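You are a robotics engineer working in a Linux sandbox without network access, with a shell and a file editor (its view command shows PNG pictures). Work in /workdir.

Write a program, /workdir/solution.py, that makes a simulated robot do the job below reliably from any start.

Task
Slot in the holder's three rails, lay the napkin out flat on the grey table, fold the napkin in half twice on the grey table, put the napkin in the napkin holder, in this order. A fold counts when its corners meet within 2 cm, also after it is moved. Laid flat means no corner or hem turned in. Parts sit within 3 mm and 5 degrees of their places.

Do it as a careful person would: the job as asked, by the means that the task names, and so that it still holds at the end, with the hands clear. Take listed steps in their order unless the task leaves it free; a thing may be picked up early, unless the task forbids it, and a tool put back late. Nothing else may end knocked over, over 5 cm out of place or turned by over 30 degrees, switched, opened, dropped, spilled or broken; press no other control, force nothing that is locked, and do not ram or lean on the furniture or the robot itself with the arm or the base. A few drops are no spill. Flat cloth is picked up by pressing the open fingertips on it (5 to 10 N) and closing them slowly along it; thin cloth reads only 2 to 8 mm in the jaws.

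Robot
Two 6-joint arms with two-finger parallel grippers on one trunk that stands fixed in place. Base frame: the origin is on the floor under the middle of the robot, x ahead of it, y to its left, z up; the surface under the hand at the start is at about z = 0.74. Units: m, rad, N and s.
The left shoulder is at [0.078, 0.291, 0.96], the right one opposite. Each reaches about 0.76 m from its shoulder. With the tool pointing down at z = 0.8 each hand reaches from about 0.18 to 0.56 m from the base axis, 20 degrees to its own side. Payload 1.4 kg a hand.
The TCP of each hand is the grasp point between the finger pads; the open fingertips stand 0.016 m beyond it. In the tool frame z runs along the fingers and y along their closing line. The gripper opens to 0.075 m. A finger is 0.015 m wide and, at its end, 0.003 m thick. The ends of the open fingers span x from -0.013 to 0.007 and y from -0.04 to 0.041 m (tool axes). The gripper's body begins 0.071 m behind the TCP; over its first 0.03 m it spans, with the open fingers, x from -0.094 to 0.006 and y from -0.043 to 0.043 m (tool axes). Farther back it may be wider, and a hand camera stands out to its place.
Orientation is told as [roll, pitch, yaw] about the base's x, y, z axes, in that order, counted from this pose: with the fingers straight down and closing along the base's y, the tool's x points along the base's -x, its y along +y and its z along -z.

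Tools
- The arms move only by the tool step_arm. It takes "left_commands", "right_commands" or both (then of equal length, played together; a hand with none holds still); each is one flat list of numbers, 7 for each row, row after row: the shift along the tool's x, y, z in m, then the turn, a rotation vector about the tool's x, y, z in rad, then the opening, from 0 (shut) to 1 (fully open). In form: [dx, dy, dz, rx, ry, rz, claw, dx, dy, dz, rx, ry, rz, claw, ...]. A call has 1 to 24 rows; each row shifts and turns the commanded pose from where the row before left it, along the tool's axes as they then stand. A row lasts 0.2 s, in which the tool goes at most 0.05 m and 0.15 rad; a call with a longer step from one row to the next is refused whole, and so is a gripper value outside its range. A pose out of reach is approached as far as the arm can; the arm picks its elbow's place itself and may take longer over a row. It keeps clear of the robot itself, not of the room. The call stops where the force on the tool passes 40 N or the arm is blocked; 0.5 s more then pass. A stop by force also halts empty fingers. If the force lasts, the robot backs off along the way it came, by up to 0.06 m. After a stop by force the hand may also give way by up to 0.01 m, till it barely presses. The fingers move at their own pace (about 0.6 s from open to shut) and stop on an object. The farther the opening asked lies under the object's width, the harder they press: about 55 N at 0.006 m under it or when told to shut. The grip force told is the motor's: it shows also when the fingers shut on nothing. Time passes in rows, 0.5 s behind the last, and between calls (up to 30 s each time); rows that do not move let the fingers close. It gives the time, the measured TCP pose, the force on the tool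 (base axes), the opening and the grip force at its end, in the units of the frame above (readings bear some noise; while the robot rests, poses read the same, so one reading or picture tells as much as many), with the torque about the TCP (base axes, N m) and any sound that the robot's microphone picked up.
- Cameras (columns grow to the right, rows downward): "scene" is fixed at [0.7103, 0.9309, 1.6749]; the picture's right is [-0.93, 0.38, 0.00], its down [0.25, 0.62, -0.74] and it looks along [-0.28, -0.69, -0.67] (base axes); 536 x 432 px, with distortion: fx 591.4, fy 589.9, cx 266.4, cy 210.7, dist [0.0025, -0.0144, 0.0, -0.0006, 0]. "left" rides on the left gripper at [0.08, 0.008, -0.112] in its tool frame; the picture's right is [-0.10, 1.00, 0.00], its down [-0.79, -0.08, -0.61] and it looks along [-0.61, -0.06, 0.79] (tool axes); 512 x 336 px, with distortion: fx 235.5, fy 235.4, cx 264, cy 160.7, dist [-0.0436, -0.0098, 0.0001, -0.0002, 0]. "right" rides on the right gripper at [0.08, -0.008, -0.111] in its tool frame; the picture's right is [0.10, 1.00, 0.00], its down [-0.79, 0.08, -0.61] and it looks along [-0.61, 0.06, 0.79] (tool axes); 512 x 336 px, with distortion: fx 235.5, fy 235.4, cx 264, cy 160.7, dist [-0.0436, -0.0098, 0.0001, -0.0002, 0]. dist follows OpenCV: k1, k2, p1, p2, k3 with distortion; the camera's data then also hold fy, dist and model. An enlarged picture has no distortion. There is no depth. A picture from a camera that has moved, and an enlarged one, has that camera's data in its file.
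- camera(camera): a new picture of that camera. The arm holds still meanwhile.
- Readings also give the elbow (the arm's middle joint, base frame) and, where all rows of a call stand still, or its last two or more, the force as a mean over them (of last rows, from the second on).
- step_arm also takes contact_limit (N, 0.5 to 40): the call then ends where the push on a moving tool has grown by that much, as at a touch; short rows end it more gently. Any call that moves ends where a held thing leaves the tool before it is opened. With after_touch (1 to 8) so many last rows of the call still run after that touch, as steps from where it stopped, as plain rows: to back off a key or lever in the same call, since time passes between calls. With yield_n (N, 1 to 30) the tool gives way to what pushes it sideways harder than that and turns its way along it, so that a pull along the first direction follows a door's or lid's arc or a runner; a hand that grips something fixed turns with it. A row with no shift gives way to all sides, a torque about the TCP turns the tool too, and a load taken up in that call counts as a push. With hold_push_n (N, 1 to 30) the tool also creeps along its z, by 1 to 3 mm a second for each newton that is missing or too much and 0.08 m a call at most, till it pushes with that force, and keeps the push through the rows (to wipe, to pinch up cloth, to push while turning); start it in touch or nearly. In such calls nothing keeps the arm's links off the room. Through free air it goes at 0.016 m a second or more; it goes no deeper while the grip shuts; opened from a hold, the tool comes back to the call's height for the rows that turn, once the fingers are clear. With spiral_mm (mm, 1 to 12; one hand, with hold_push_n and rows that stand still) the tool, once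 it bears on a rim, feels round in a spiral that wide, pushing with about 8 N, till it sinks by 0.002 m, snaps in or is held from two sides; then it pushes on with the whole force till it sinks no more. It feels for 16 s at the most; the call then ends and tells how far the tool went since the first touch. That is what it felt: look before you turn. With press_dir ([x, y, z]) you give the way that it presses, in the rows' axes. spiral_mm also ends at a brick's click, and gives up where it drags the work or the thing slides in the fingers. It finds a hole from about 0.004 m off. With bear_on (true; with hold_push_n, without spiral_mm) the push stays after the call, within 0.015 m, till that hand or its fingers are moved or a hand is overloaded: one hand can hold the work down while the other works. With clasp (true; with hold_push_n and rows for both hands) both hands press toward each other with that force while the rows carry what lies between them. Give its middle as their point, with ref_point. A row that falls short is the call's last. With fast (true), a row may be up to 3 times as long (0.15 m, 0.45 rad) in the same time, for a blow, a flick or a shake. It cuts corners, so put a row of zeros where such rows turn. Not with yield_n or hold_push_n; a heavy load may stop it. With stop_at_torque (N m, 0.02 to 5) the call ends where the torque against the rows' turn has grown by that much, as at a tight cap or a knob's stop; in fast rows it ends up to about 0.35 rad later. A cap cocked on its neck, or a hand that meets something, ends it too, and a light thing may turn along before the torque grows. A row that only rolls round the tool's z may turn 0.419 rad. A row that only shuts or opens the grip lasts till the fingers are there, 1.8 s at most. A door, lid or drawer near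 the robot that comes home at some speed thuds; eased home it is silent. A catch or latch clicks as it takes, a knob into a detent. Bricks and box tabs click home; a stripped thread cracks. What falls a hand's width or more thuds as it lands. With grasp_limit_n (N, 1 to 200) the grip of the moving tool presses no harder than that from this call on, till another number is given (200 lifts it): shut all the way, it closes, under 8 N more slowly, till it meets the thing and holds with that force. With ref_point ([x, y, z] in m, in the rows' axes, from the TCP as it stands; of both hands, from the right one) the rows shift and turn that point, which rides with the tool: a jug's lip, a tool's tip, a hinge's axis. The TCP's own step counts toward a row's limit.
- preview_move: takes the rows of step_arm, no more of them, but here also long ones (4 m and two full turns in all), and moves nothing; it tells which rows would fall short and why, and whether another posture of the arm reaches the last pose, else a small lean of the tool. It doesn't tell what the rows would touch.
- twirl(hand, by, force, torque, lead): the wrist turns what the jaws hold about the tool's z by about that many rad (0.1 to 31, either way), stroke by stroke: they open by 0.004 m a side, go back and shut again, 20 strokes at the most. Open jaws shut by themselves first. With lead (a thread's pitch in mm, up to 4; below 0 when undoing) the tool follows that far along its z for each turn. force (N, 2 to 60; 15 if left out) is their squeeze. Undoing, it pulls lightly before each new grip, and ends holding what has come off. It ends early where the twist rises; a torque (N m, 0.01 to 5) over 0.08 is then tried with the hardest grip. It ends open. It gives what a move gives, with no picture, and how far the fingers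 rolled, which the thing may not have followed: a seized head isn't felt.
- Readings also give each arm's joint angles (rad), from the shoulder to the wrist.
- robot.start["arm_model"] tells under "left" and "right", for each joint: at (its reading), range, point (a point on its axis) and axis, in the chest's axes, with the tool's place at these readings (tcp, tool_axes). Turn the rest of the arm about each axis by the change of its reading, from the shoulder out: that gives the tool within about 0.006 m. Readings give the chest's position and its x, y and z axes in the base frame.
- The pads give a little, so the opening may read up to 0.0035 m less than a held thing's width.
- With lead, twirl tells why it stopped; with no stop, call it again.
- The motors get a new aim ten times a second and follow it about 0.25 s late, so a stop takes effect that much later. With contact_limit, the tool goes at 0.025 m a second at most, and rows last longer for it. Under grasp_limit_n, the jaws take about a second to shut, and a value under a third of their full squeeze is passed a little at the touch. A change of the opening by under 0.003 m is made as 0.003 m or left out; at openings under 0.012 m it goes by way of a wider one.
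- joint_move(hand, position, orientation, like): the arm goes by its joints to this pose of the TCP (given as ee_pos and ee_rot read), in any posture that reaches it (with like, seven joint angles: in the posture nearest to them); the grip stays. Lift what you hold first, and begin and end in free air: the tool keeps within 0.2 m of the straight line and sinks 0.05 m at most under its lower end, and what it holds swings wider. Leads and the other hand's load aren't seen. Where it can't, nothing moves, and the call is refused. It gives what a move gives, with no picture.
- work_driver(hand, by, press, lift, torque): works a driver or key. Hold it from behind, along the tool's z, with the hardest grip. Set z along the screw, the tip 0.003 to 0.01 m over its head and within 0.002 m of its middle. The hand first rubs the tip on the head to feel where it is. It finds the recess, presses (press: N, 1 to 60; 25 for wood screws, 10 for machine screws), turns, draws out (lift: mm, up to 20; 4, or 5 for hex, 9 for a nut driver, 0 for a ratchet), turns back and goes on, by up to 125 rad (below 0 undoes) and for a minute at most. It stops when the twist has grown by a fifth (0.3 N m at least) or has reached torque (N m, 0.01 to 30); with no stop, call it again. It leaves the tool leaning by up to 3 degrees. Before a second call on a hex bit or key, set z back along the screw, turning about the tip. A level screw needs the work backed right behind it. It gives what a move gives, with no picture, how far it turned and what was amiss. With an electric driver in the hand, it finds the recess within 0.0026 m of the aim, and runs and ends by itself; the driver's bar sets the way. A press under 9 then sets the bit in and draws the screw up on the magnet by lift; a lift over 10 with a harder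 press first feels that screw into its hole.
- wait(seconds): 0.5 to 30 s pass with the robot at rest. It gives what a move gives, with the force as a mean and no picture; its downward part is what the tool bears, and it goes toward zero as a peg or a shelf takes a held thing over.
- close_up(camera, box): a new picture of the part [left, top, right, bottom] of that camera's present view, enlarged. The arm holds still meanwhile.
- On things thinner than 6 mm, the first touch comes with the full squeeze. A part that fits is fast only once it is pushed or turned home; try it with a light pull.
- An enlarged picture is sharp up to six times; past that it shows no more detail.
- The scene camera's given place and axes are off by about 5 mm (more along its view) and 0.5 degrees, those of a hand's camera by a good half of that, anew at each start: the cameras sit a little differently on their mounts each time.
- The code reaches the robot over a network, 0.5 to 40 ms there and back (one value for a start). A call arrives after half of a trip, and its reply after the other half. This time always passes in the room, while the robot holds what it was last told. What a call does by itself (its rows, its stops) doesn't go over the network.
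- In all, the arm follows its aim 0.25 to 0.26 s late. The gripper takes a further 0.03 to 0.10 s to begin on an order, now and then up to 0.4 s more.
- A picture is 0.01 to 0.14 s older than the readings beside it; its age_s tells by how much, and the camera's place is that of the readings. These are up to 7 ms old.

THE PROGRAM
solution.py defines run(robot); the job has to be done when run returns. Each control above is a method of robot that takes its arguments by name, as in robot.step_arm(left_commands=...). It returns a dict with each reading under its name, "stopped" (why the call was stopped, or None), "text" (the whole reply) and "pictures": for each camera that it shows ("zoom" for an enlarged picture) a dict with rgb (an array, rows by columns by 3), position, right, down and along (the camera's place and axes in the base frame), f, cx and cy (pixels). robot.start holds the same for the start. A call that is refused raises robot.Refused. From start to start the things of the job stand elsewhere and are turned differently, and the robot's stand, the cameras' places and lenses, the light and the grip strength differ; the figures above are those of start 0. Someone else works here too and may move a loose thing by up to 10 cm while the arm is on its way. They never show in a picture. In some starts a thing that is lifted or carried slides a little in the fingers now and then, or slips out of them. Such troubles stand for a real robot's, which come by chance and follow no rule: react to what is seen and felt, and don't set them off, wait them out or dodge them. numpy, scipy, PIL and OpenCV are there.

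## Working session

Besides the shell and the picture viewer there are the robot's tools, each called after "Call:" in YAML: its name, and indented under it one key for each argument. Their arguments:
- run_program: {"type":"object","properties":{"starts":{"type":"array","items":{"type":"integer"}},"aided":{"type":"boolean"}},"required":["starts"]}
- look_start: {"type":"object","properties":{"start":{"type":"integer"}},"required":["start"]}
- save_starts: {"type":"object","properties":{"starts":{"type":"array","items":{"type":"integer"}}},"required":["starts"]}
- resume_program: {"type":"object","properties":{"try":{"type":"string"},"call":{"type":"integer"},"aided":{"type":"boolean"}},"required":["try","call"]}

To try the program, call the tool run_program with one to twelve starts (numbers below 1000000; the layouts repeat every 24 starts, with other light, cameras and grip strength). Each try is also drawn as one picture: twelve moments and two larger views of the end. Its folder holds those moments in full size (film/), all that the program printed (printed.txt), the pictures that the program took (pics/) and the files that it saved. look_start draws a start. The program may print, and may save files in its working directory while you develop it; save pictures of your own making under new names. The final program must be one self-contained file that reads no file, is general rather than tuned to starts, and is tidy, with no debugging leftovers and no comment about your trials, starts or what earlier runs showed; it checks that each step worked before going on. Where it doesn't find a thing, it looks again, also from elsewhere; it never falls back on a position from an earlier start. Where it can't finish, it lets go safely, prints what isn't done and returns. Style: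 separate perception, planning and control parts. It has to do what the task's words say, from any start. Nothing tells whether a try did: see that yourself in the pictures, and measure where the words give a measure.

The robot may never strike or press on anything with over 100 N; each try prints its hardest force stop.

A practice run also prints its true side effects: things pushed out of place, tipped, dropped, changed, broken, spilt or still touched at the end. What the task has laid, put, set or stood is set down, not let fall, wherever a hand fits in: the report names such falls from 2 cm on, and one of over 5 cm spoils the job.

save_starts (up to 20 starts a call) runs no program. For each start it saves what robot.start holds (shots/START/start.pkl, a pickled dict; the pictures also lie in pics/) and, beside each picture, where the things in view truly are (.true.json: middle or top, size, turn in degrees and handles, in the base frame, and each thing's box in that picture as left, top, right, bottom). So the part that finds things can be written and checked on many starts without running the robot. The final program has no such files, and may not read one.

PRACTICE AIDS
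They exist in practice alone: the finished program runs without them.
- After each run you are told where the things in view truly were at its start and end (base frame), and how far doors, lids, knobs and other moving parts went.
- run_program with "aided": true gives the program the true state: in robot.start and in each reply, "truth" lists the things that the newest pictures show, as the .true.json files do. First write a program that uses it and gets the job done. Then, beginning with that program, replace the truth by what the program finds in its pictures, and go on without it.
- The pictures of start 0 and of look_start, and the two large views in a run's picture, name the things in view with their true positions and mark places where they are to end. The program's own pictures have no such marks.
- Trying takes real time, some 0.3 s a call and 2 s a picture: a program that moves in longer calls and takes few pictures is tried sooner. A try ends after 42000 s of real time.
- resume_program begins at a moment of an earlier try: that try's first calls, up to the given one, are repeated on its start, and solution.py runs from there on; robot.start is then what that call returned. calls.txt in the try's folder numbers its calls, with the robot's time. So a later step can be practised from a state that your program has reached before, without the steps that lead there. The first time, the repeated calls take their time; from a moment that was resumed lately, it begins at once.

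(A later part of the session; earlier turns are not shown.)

```bash
cd /workdir && ls && wc -l parts/*
```

```text
an1.py
an10.py
an11.py
an12.py
an13.py
an14.py
an15.py
an16.py
an2.py
an3.py
an4.py
an5.py
an6.py
an7.py
an8.py
an9.py
build.py
coll.pkl
crop.py
ds.pkl
ds.py
ds1.log
ds1.pkl
ds2.pkl
dv.py
e1.py
e2.py
e3.py
ed.py
err.pkl
err2.pkl
exp.py
exp_full.py
exp_turn.py
expc.py
fz.py
gr.py
grid.py
hm.py
lg.sh
lib.py
lying.pkl
mock.py
mock2.py
parts
parts_039
parts_043
parts_049
parts_050
parts_061
pics
pin.py
plan.py
rt.py
runs
sheet.py
shots
solution.py
st.py
start0
sv.py
t1.py
t10.py
t11.py
t12.py
t13.py
t14.py
t15.py
t16.py
t17.py
t18.py
t19.py
t2.py
t20.py
t21.py
t22.py
t23.py
t24.py
t25.py
t26.py
t27.py
t28.py
t29.py
t3.py
t30.py
t31.py
t32.py
t33.py
t4.py
t40.py
t41.py
t42.py
t43.py
t44.py
t5.py
t6.py
t7.py
t8.py
t9.py
tl.sh
v.py
view
zc.py
    18 parts/base0.py
    93 parts/dev.py
    35 parts/p00_head.py
    63 parts/p05_dev.py
    91 parts/p10_geometry.py
   182 parts/p20_view.py
   100 parts/p22_holder.py
    93 parts/p24_calibration.py
   116 parts/p26_rails.py
   119 parts/p30_napkin.py
    62 parts/p32_sheet.py
   108 parts/p40_kin.py
   120 parts/p42_poses.py
   168 parts/p44_grips.py
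    97 parts/p46_slots.py
   239 parts/p60_control.py
   134 parts/p70_job.py
   145 parts/p72_cloth.py
   173 parts/p74_spread.py
   233 parts/p76_rails.py
   147 parts/p78_fold.py
    37 parts/p90_run.py
  2573 total
```

```bash
cd /workdir && cat parts/p00* parts/p10* parts/p42* parts/p44*
```

```text
"""Builds the napkin holder, spreads the napkin, folds it twice and puts it in the holder."""

import copy
import itertools

import cv2
import numpy as np
from scipy import ndimage
from scipy.spatial.transform import Rotation

HANDS = ("left", "right")
TABLE_Z, TABLE_BEFORE = 0.74, 0.29
NEAREST_X = 0.21
STAND_FRONT, STAND_Z, STAND_HALF = 0.16, 0.82, 0.03

# The holder, measured from the middle of its underside.
BASE_HALF, BASE_TOP = 0.127, 0.008
MIRROR_HALF = 0.104
POST_AT, POST_HALF, POST_TOP = 0.115, 0.010, 0.038
CHEEK_TOP = 0.0275
PEARL_Z, PEARL_RADIUS = 0.0445, 0.007
PEARLS = np.array([[x, y, PEARL_Z] for x in (-POST_AT, POST_AT) for y in (-POST_AT, POST_AT)])

RAIL_LENGTH, RAIL_WIDTH, RAIL_HEIGHT = 0.208, 0.012, 0.024
RAIL_HALF = np.array([RAIL_LENGTH, RAIL_WIDTH, RAIL_HEIGHT]) / 2
LYING_HALF = RAIL_HALF[[0, 2, 1]]
DEBUG = {}  #DEV

JAW_TRAVEL = 0.075
FINGERTIP = np.array([-0.003, 0.0, 0.016])
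FINGER_SHAPE = ((0.005, 0, 0.016), (0.005, 0.003, 0.016), (-0.010, 0, 0.016), (0.015, 0.016, -0.05),
                (0.017, 0.019, -0.069), (-0.05, 0, -0.069), (0.0, 0.019, -0.075))

NAPKIN_SIDE = 0.33
SPREAD, HALVED, QUARTERED = (NAPKIN_SIDE / np.array(parts) for parts in ((2, 2), (2, 4), (4, 4)))


# =============================================================================
# Geometry
# =============================================================================

UP = np.array([0.0, 0.0, 1.0])
FINGERS_DOWN = np.diag([-1.0, 1.0, -1.0])


def unit(v):
    v = np.asarray(v, float)
    return v / max(np.linalg.norm(v), 1e-12)


def norm(v):
    return float(np.linalg.norm(v))


def rot(vector):
    return cv2.Rodrigues(np.asarray(vector, float).reshape(3, 1))[0]


def rotvec(matrix):
    sine = np.array([matrix[2, 1] - matrix[1, 2], matrix[0, 2] - matrix[2, 0], matrix[1, 0] - matrix[0, 1]]) / 2
    angle = np.arctan2(norm(sine), (np.trace(matrix) - 1) / 2)
    return unit(sine) * angle if angle < 3 else Rotation.from_matrix(matrix).as_rotvec()


def heading(v):
    return float(np.arctan2(v[1], v[0]))


def direction(angle):
    return np.array([np.cos(angle), np.sin(angle), 0.0])


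def wrap(angle, period=2 * np.pi):
    return (angle + period / 2) % period - period / 2


def at_height(point, z):
    return np.array([point[0], point[1], z], float)


class Pose:
    """A rigid frame: origin p and axes R (columns)."""

    def __init__(self, p=(0.0, 0.0, 0.0), R=None):
        self.p = np.array(p, float)
        self.R = np.eye(3) if R is None else np.array(R, float)

    def __matmul__(self, other):
        if isinstance(other, Pose):
            return Pose(self.R @ other.p + self.p, self.R @ other.R)
        return np.asarray(other, float) @ self.R.T + self.p

    def inverse(self):
        return Pose(-self.R.T @ self.p, self.R.T)

    def shifted(self, shift):
        return Pose(self.p + shift, self.R)

    def turned(self, vector, pivot=None):
        pivot = self.p if pivot is None else pivot
        turn = rot(vector)
        return Pose(pivot + turn @ (self.p - pivot), turn @ self.R)

    def toward(self, other, part):
        return Pose(self.p + part * (other.p - self.p), self.R @ rot(part * rotvec(self.R.T @ other.R)))

    def error_to(self, other):
        """The shift and the turn, in base axes, that lead to another frame."""
        return np.r_[other.p - self.p, rotvec(other.R @ self.R.T)]

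    def gap(self, other):
        """Distance and angle to another frame."""
        return norm(other.p - self.p), norm(rotvec(self.R.T @ other.R))

    @property
    def yaw(self):
        return heading(self.R[:, 0])


def flat_pose(point, yaw):
    return Pose(point, rot(yaw * UP))


def tool_axes(yaw, lean=(0.0, 0.0)):
    """Fingers down and turned by yaw, then leaning toward the level vector lean by its length."""
    return rot([lean[1], -lean[0], 0.0]) @ rot(yaw * UP) @ FINGERS_DOWN


def tip_pose(tip, axes):
    """The tool's pose that has its fingertips at this point."""
    return Pose(np.asarray(tip, float) - axes @ FINGERTIP, axes)


def outward(arm, point):
    return direction(heading(np.asarray(point) - arm.chain.base))


def carry_pose(tip, yaw, lean=0.0):
    """The fingers leaning by so much about their closing line, away from the camera's side."""
    return tip_pose(tip, tool_axes(yaw, lean * direction(yaw)))


def arms_apart(joints):
    """The gap between two arms at these joint angles."""
    return balls_apart(*(arm.chain.body(q) for arm, q in joints.items()))


def clearance(poses):
    return arms_apart({arm: arm.chain.solve(pose)[0] for arm, pose in poses.items()})


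def route_clearance(joints, stages):
    """The least gap between the arms, or one and the stand, on swings through stages of joint angles."""
    gaps = []
    for stage in stages:
        for part in np.linspace(0.1, 1, 10):
            now = {arm: q + part * (stage.get(arm, q) - q) for arm, q in joints.items()}
            gaps += [arms_apart(now)] + [arm.chain.off_stand(now[arm]) + 0.013 for arm in stage]
        joints = {**joints, **stage}
    return min(gaps)


def plan_route(joints, goals, idle):
    """Stages of poses that take the arms from these joint angles to their goals, clear of the robot. Idle arms may make way."""
    singly = [{arm: pose} for arm, pose in goals.items()]
    aside = {arm: rest_pose(arm) for arm in joints if arm in goals or arm in idle}
    halfway = {arm: arm.chain.forward((joints[arm] + arm.chain.solve(pose)[0]) / 2) for arm, pose in goals.items()}
    routes = [[goals], singly, singly[::-1]]
    routes += [[{arm: pose.shifted([out, 0.0, 0.0]) for arm, pose in halfway.items()}, goals] for out in (0.05, 0.1)]
    routes += [[{arm: pose}, goals] for arm, pose in aside.items()] + [[aside, goals]]
    best = (-np.inf, None)
    for route in routes:
        gap = route_clearance(joints, [{arm: arm.chain.solve(pose)[0] for arm, pose in stage.items()} for stage in route])
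        best = (gap, route) if gap > best[0] + 0.003 else best
        if gap > 0.025:
            break
    if best[0] < .025 or best[1] is not routes[0]: log(f'  ROUTE gap {best[0]:.3f}', [i for i, r in enumerate(routes) if r is best[1]], [[a.name for a in s] for s in best[1]])  #DEV
    return best[1]


def off_holder(arm, q, holder):
    """How far the hand, but for its fingertips, keeps from the holder."""
    balls = np.delete(arm.chain.body(q)[9:], 8, axis=0)
    return min(off_box(balls, holder, (BASE_HALF, BASE_HALF, POST_TOP)), balls_apart(balls, np.c_[holder @ PEARLS, [0.011] * 4]))


def can_hold(arm, pose):
    """Whether the arm reaches this pose clear of the stand."""
    q, reached = arm.chain.solve(pose)
    return reached and arm.chain.off_stand(q) > 0.018


def arching(begin, end, part, up):
    """The pose that has gone part of the way from one pose to another, and up of the way in height."""
    pose = begin.toward(end, part)
    return Pose(at_height(pose.p, begin.toward(end, up).p[2]), pose.R)


def can_pinch(arm, pose, holder):
    """Whether the arm reaches this low pose with something to spare, clear of the stand and the holder."""
    wrist = pose @ [-0.044, 0.0, -0.185] - arm.chain.base
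    if norm(wrist[:2]) > 0.55 or abs(wrap(tool_yaw(pose) - heading(wrist))) > 2.0:
        return False
    q, reached = arm.chain.solve(pose.shifted(0.008 * outward(arm, pose.p)))
    return reached and arm.chain.off_stand(q) > 0.022 and off_holder(arm, q, holder) > 0.003


def pinch_pose(arm, point, yaw, swerve, holder, lean=0.0):
    """A reachable pose with both fingertips level at this point, turned from yaw by swerve at most, and its cost.

    It leans by lean or more, if it can."""
    turns = np.arange(-int(swerve / 0.13), int(swerve / 0.13) + 1) * 0.13
    for cost, turn, lean in sorted((abs(turn) + 0.8 * abs(part - lean), turn, part) for turn in turns
                                   for part in np.arange(-6, 7) * 0.1):
        pose = carry_pose(point, yaw + turn, lean)
        if can_pinch(arm, pose, holder):
            return pose, cost
    return None, np.inf


def view_pose(arm, target, yaw, height, slant=0.31):
    """A reachable pose from which the arm's camera, about so high, sees the target clear of the fingers."""
    sight = unit([-0.3, 0.0, 0.95])
    for back in np.arange(0.0, 0.4, 0.03):
        for lift in (height, height - 0.03, height - 0.06):
            eye = target + lift * (UP - slant * direction(yaw)) - back * outward(arm, target)
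            eye[0] = max(eye[0], NEAREST_X)
            axes = tool_axes(yaw)
            turn = np.cross(axes @ sight, unit(target - eye))
            axes = rot(unit(turn) * np.arcsin(norm(turn))) @ axes
            pose = Pose(eye - axes @ arm.mount.p, axes)
            q, reached = arm.chain.solve(pose)
            if reached and pose.p[0] > NEAREST_X and pose.p[2] > TABLE_Z + 0.1 and arm.chain.off_stand(q) > 0.02:
                return pose
    return None


def rest_pose(arm):
    return carry_pose([0.29, 0.42 * arm.side, 0.94], 0.0)


def tool_yaw(pose):
    """The yaw that tool_axes takes for this pose, lean aside."""
    lean = np.cross(-UP, pose.R[:, 2])
    upright = rot(-unit(lean) * np.arccos(np.clip(-pose.R[2, 2], -1, 1))) @ pose.R
    return heading(-upright[:, 0])


# =============================================================================
# Planning: where to take the napkin
# =============================================================================

class Grip:
    """A pinch of cloth next to a tip of its outline. It raises a pleat along the hem that runs most nearly toward `toward`.

    Wide jaws take all layers, narrow ones often just the uppermost."""

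    WIDE, NARROW, CREST = 0.068, 0.046, 0.046

    def __init__(self, arm, corner, toward, opening):
        self.arm, self.corner, self.toward, self.opening = arm, corner, toward, opening
        self.pose, self.cost = None, np.inf

    @property
    def point(self):
        return self.pose @ FINGERTIP

    @property
    def at_corner(self):
        return self.corner.flaw < 2.6

    @property
    def hem(self):
        return max(self.corner.hems, key=lambda hem: hem @ self.toward) if self.at_corner else self.toward

    def plan(self, cloth, holder, lean=0.0):
        """Finds how the hand can stand at the tip, and where. Tells whether it can."""
        point = at_height(self.corner.point + 0.06 * self.corner.inward - 0.028 * self.hem, TABLE_Z)
        self.pose, self.cost = pinch_pose(self.arm, point, heading(self.hem), 1.6, holder, lean)
        if self.cost > 0.6:
            pose, cost = pinch_pose(self.arm, point, heading(-self.hem), 0.55, holder, -lean)
            if cost + 0.3 < self.cost:
                self.pose, self.cost = pose, cost + 0.3
        return self.pose is not None and self.place(cloth, holder)

    def place(self, cloth, holder, margin=0.006):
        """Shifts the pinch to the place nearest to the tip that has both fingers on the cloth. Tells whether there is one."""
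        tip, closing = self.corner.point, self.pose.R[:, 1]
        inset = self.CREST - margin if self.at_corner else self.opening / 2 + 0.003
        pads = np.array([side * inset * closing + s * unit(np.cross(closing, UP)) for side in (-1, 1) for s in (-0.006, 0.006)])
        shifts = Chart((-0.07, -0.07), (0.07, 0.07), 0.002).points(0.0).reshape(-1, 3)
        depth = ndimage.distance_transform_edt(cloth) * TABLE_CHART.cell
        index = TABLE_CHART.index((tip + shifts)[:, None] + pads)
        fits = ndimage.map_coordinates(depth, np.moveaxis(index, -1, 0), order=1).min(axis=1) > margin
        fits &= np.abs(holder.inverse() @ ((tip + shifts)[:, None] + pads))[..., :2].max(axis=-1).min(axis=1) > BASE_HALF + 0.012
        fits &= ((tip + shifts)[:, None] + pads)[..., 0].min(axis=1) > holder.p[0] - TABLE_BEFORE + 0.005
        if not fits.any():
            return False
        point = at_height(tip + shifts[fits][np.linalg.norm(shifts[fits], axis=1).argmin()], TABLE_Z)
        pose = tip_pose(point, self.pose.R)
        if not can_pinch(self.arm, pose, holder):
            pose = pinch_pose(self.arm, point, tool_yaw(pose), 0.27, holder)[0]
        self.pose = self.pose if pose is None else pose
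        return pose is not None


def backed_off(pose, back=0.09):
    return pose.shifted(-back * pose.R[:, 2])


def hovering(pose):
    return pose.shifted(0.08 * UP)


def grip_choices(napkin):
    """The corner-like tips, and the outermost points all round."""
    choices = [corner for corner in napkin.corners if corner.flaw < 3.5]
    for angle in np.arange(0, 2 * np.pi, np.pi / 8):
        tip = napkin.points[(napkin.points @ direction(angle)).argmax()]
        if all(norm(tip - other.point) > 0.03 for other in choices):
            inward = unit(napkin.points[np.linalg.norm(napkin.points - tip, axis=1) < 0.04].mean(axis=0) - tip)
            choices.append(Corner(tip, inward, (rot(0.7 * UP) @ inward, rot(-0.7 * UP) @ inward), 4.5))
    return choices


def hem_side(napkin, one, two):
    """The direction, square to the line between two tips, in which less cloth lies beyond it, and how far that reaches."""
    normal = unit(np.cross(two.point - one.point, UP))
    return min(((sign * normal, ((napkin.points - one.point) @ (sign * normal)).max()) for sign in (1, -1)), key=lambda side: side[1])


def tip_cost(corner, shun):
    """Small for a tip that looks like one of the napkin's own corners. shun lists places, each with a cost of its own."""
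    return 2.25 * np.log(np.clip(corner.flaw, 0.8, 4.5)) + sum(cost for place, cost in shun if norm(corner.point - place) < 0.06)


def likely_hems(napkin, shun):
    """Pairs of tips, the left one first, each with a cost that is small if they may well be the corners of one hem."""
    pairs, share = [], napkin.area / NAPKIN_SIDE ** 2
    for one, two in itertools.combinations(sorted(grip_choices(napkin), key=lambda corner: -corner.point[1]), 2):
        spare = norm(two.point - one.point) - NAPKIN_SIDE
        if spare > -0.18:
            cost = share * (47 * hem_side(napkin, one, two)[1] + 36 * max(0.0, -spare)) + 66 * np.clip(spare - 0.01, 0.0, 0.1)
            pairs.append((cost + tip_cost(one, shun) + tip_cost(two, shun) + 3 * share * unit(two.point - one.point)[1], one, two))
    return sorted(pairs, key=lambda pair: pair[0])


def choose_grips(napkin, hems, arms, holder, opening):
    """The cost of the likeliest of these hems that the hands reach, and a grip for each hand on it. None if they reach none."""
    best = (np.inf, None)
    for cost, one, two in hems[:12]:
        line, outer = unit(two.point - one.point), hem_side(napkin, one, two)[0]
        if cost > best[0] or line[1] > -0.1:
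            continue
        grips = [Grip(arm, corner, unit(arm.side * line + 0.35 * outer * (corner.flaw < 2.6)), opening) for arm, corner in zip(arms, (one, two))]
        for lean in (0.0, 0.3, 0.6):
            if not all(grip.plan(napkin.mask, holder, lean) for grip in grips):
                break
            if clearance({grip.arm: grip.pose for grip in grips}) > 0.035:
                best = min(best, (cost + sum(2 * max(0.0, grip.cost - 0.4) for grip in grips), grips), key=lambda pair: pair[0])
                break
    return best


def bring_within_reach(napkin, one, two, holder):
    """The motion of the napkin on the table that sets these two tips abreast before the hands, beside the holder."""
    turn = Pose().turned(np.clip(wrap(np.pi / 2 - heading(one.point - two.point)), -0.8, 0.8) * UP, napkin.centre)
    tips, points = turn @ np.array([one.point, two.point]), turn @ napkin.points
    ahead = max(np.clip(tips[:, 0].mean(), 0.32, 0.47) - tips[:, 0].mean(), holder.p[0] - TABLE_BEFORE - 0.03 - points[:, 0].min())
    aside = min(-0.06 - tips[:, 1].mean(), holder.p[1] - BASE_HALF - 0.03 - points[:, 1].max())
    return turn.shifted([ahead, aside, 0.0])


def plan_slide(arms, spots, motion, holder):
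    """An arm, and its poses that take one of these spots along with a motion. None if no arm can."""
    for spot in spots:
        frames = [Pose(spot).toward(motion @ Pose(spot), part) for part in (0.0, 0.33, 0.67, 1.0)]
        for arm in sorted(arms, key=lambda arm: norm(frames[1].p + frames[2].p - 2 * arm.chain.base)):
            for turn in (0.0, 0.5, -0.5, 1.0, -1.0, 1.5, -1.5):
                yaw = heading(outward(arm, frames[1].p)) - motion.yaw / 2 + turn
                poses = [pinch_pose(arm, frame.p, yaw + frame.yaw, 0.0, holder)[0] for frame in frames]
                if None not in poses:
                    return arm, poses
    return None


def trails_near(grips, napkin):
    """Whether the napkin lies on the robot's side of the hands, once these stand abreast."""
    return np.cross(grips[1].point - grips[0].point, napkin.centre - grips[0].point)[2] < 0


def choose_tow(napkin, arms, holder, opening, shun):
    """A grip for one hand, on the likeliest corner that it reaches, in a list that is empty if there is none."""
    for corner in sorted(grip_choices(napkin), key=lambda corner: tip_cost(corner, shun)):
        for arm in sorted(arms, key=lambda arm: norm((corner.point - arm.chain.base)[:2])):
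            grip = Grip(arm, corner, outward(arm, corner.point), opening)
            if grip.plan(napkin.mask, holder):
                return [grip]
    return []


def plan_line(points, holder):
    """Poses for both hands, the left one first, that pinch up one ridge between their points. None if there are none.

    On a long ridge both cameras stand outside. On a short one the hands stand one behind the other and lean apart."""
    (left, one), (right, two) = points.items()
    yaws = {left: heading(two - one), right: heading(one - two) if norm(two - one) > 0.2 else heading(two - one)}
    choices = []
    for arm, point in points.items():
        poses = [(abs(lean), carry_pose(point, yaws[arm], lean)) for lean in np.arange(-5, 8) * 0.1]
        choices.append([(cost, pose, arm.chain.solve(pose)[0]) for cost, pose in poses if can_pinch(arm, pose, holder)])
    pairs = sorted(((a, b) for a in choices[0] for b in choices[1]), key=lambda pair: pair[0][0] ** 2 + 2 * pair[1][0] ** 2)
    return next(({left: a[1], right: b[1]} for gap in (0.042, 0.03, 0.02) for a, b in pairs
                 if arms_apart({left: a[2], right: b[2]}) > gap), None)
```

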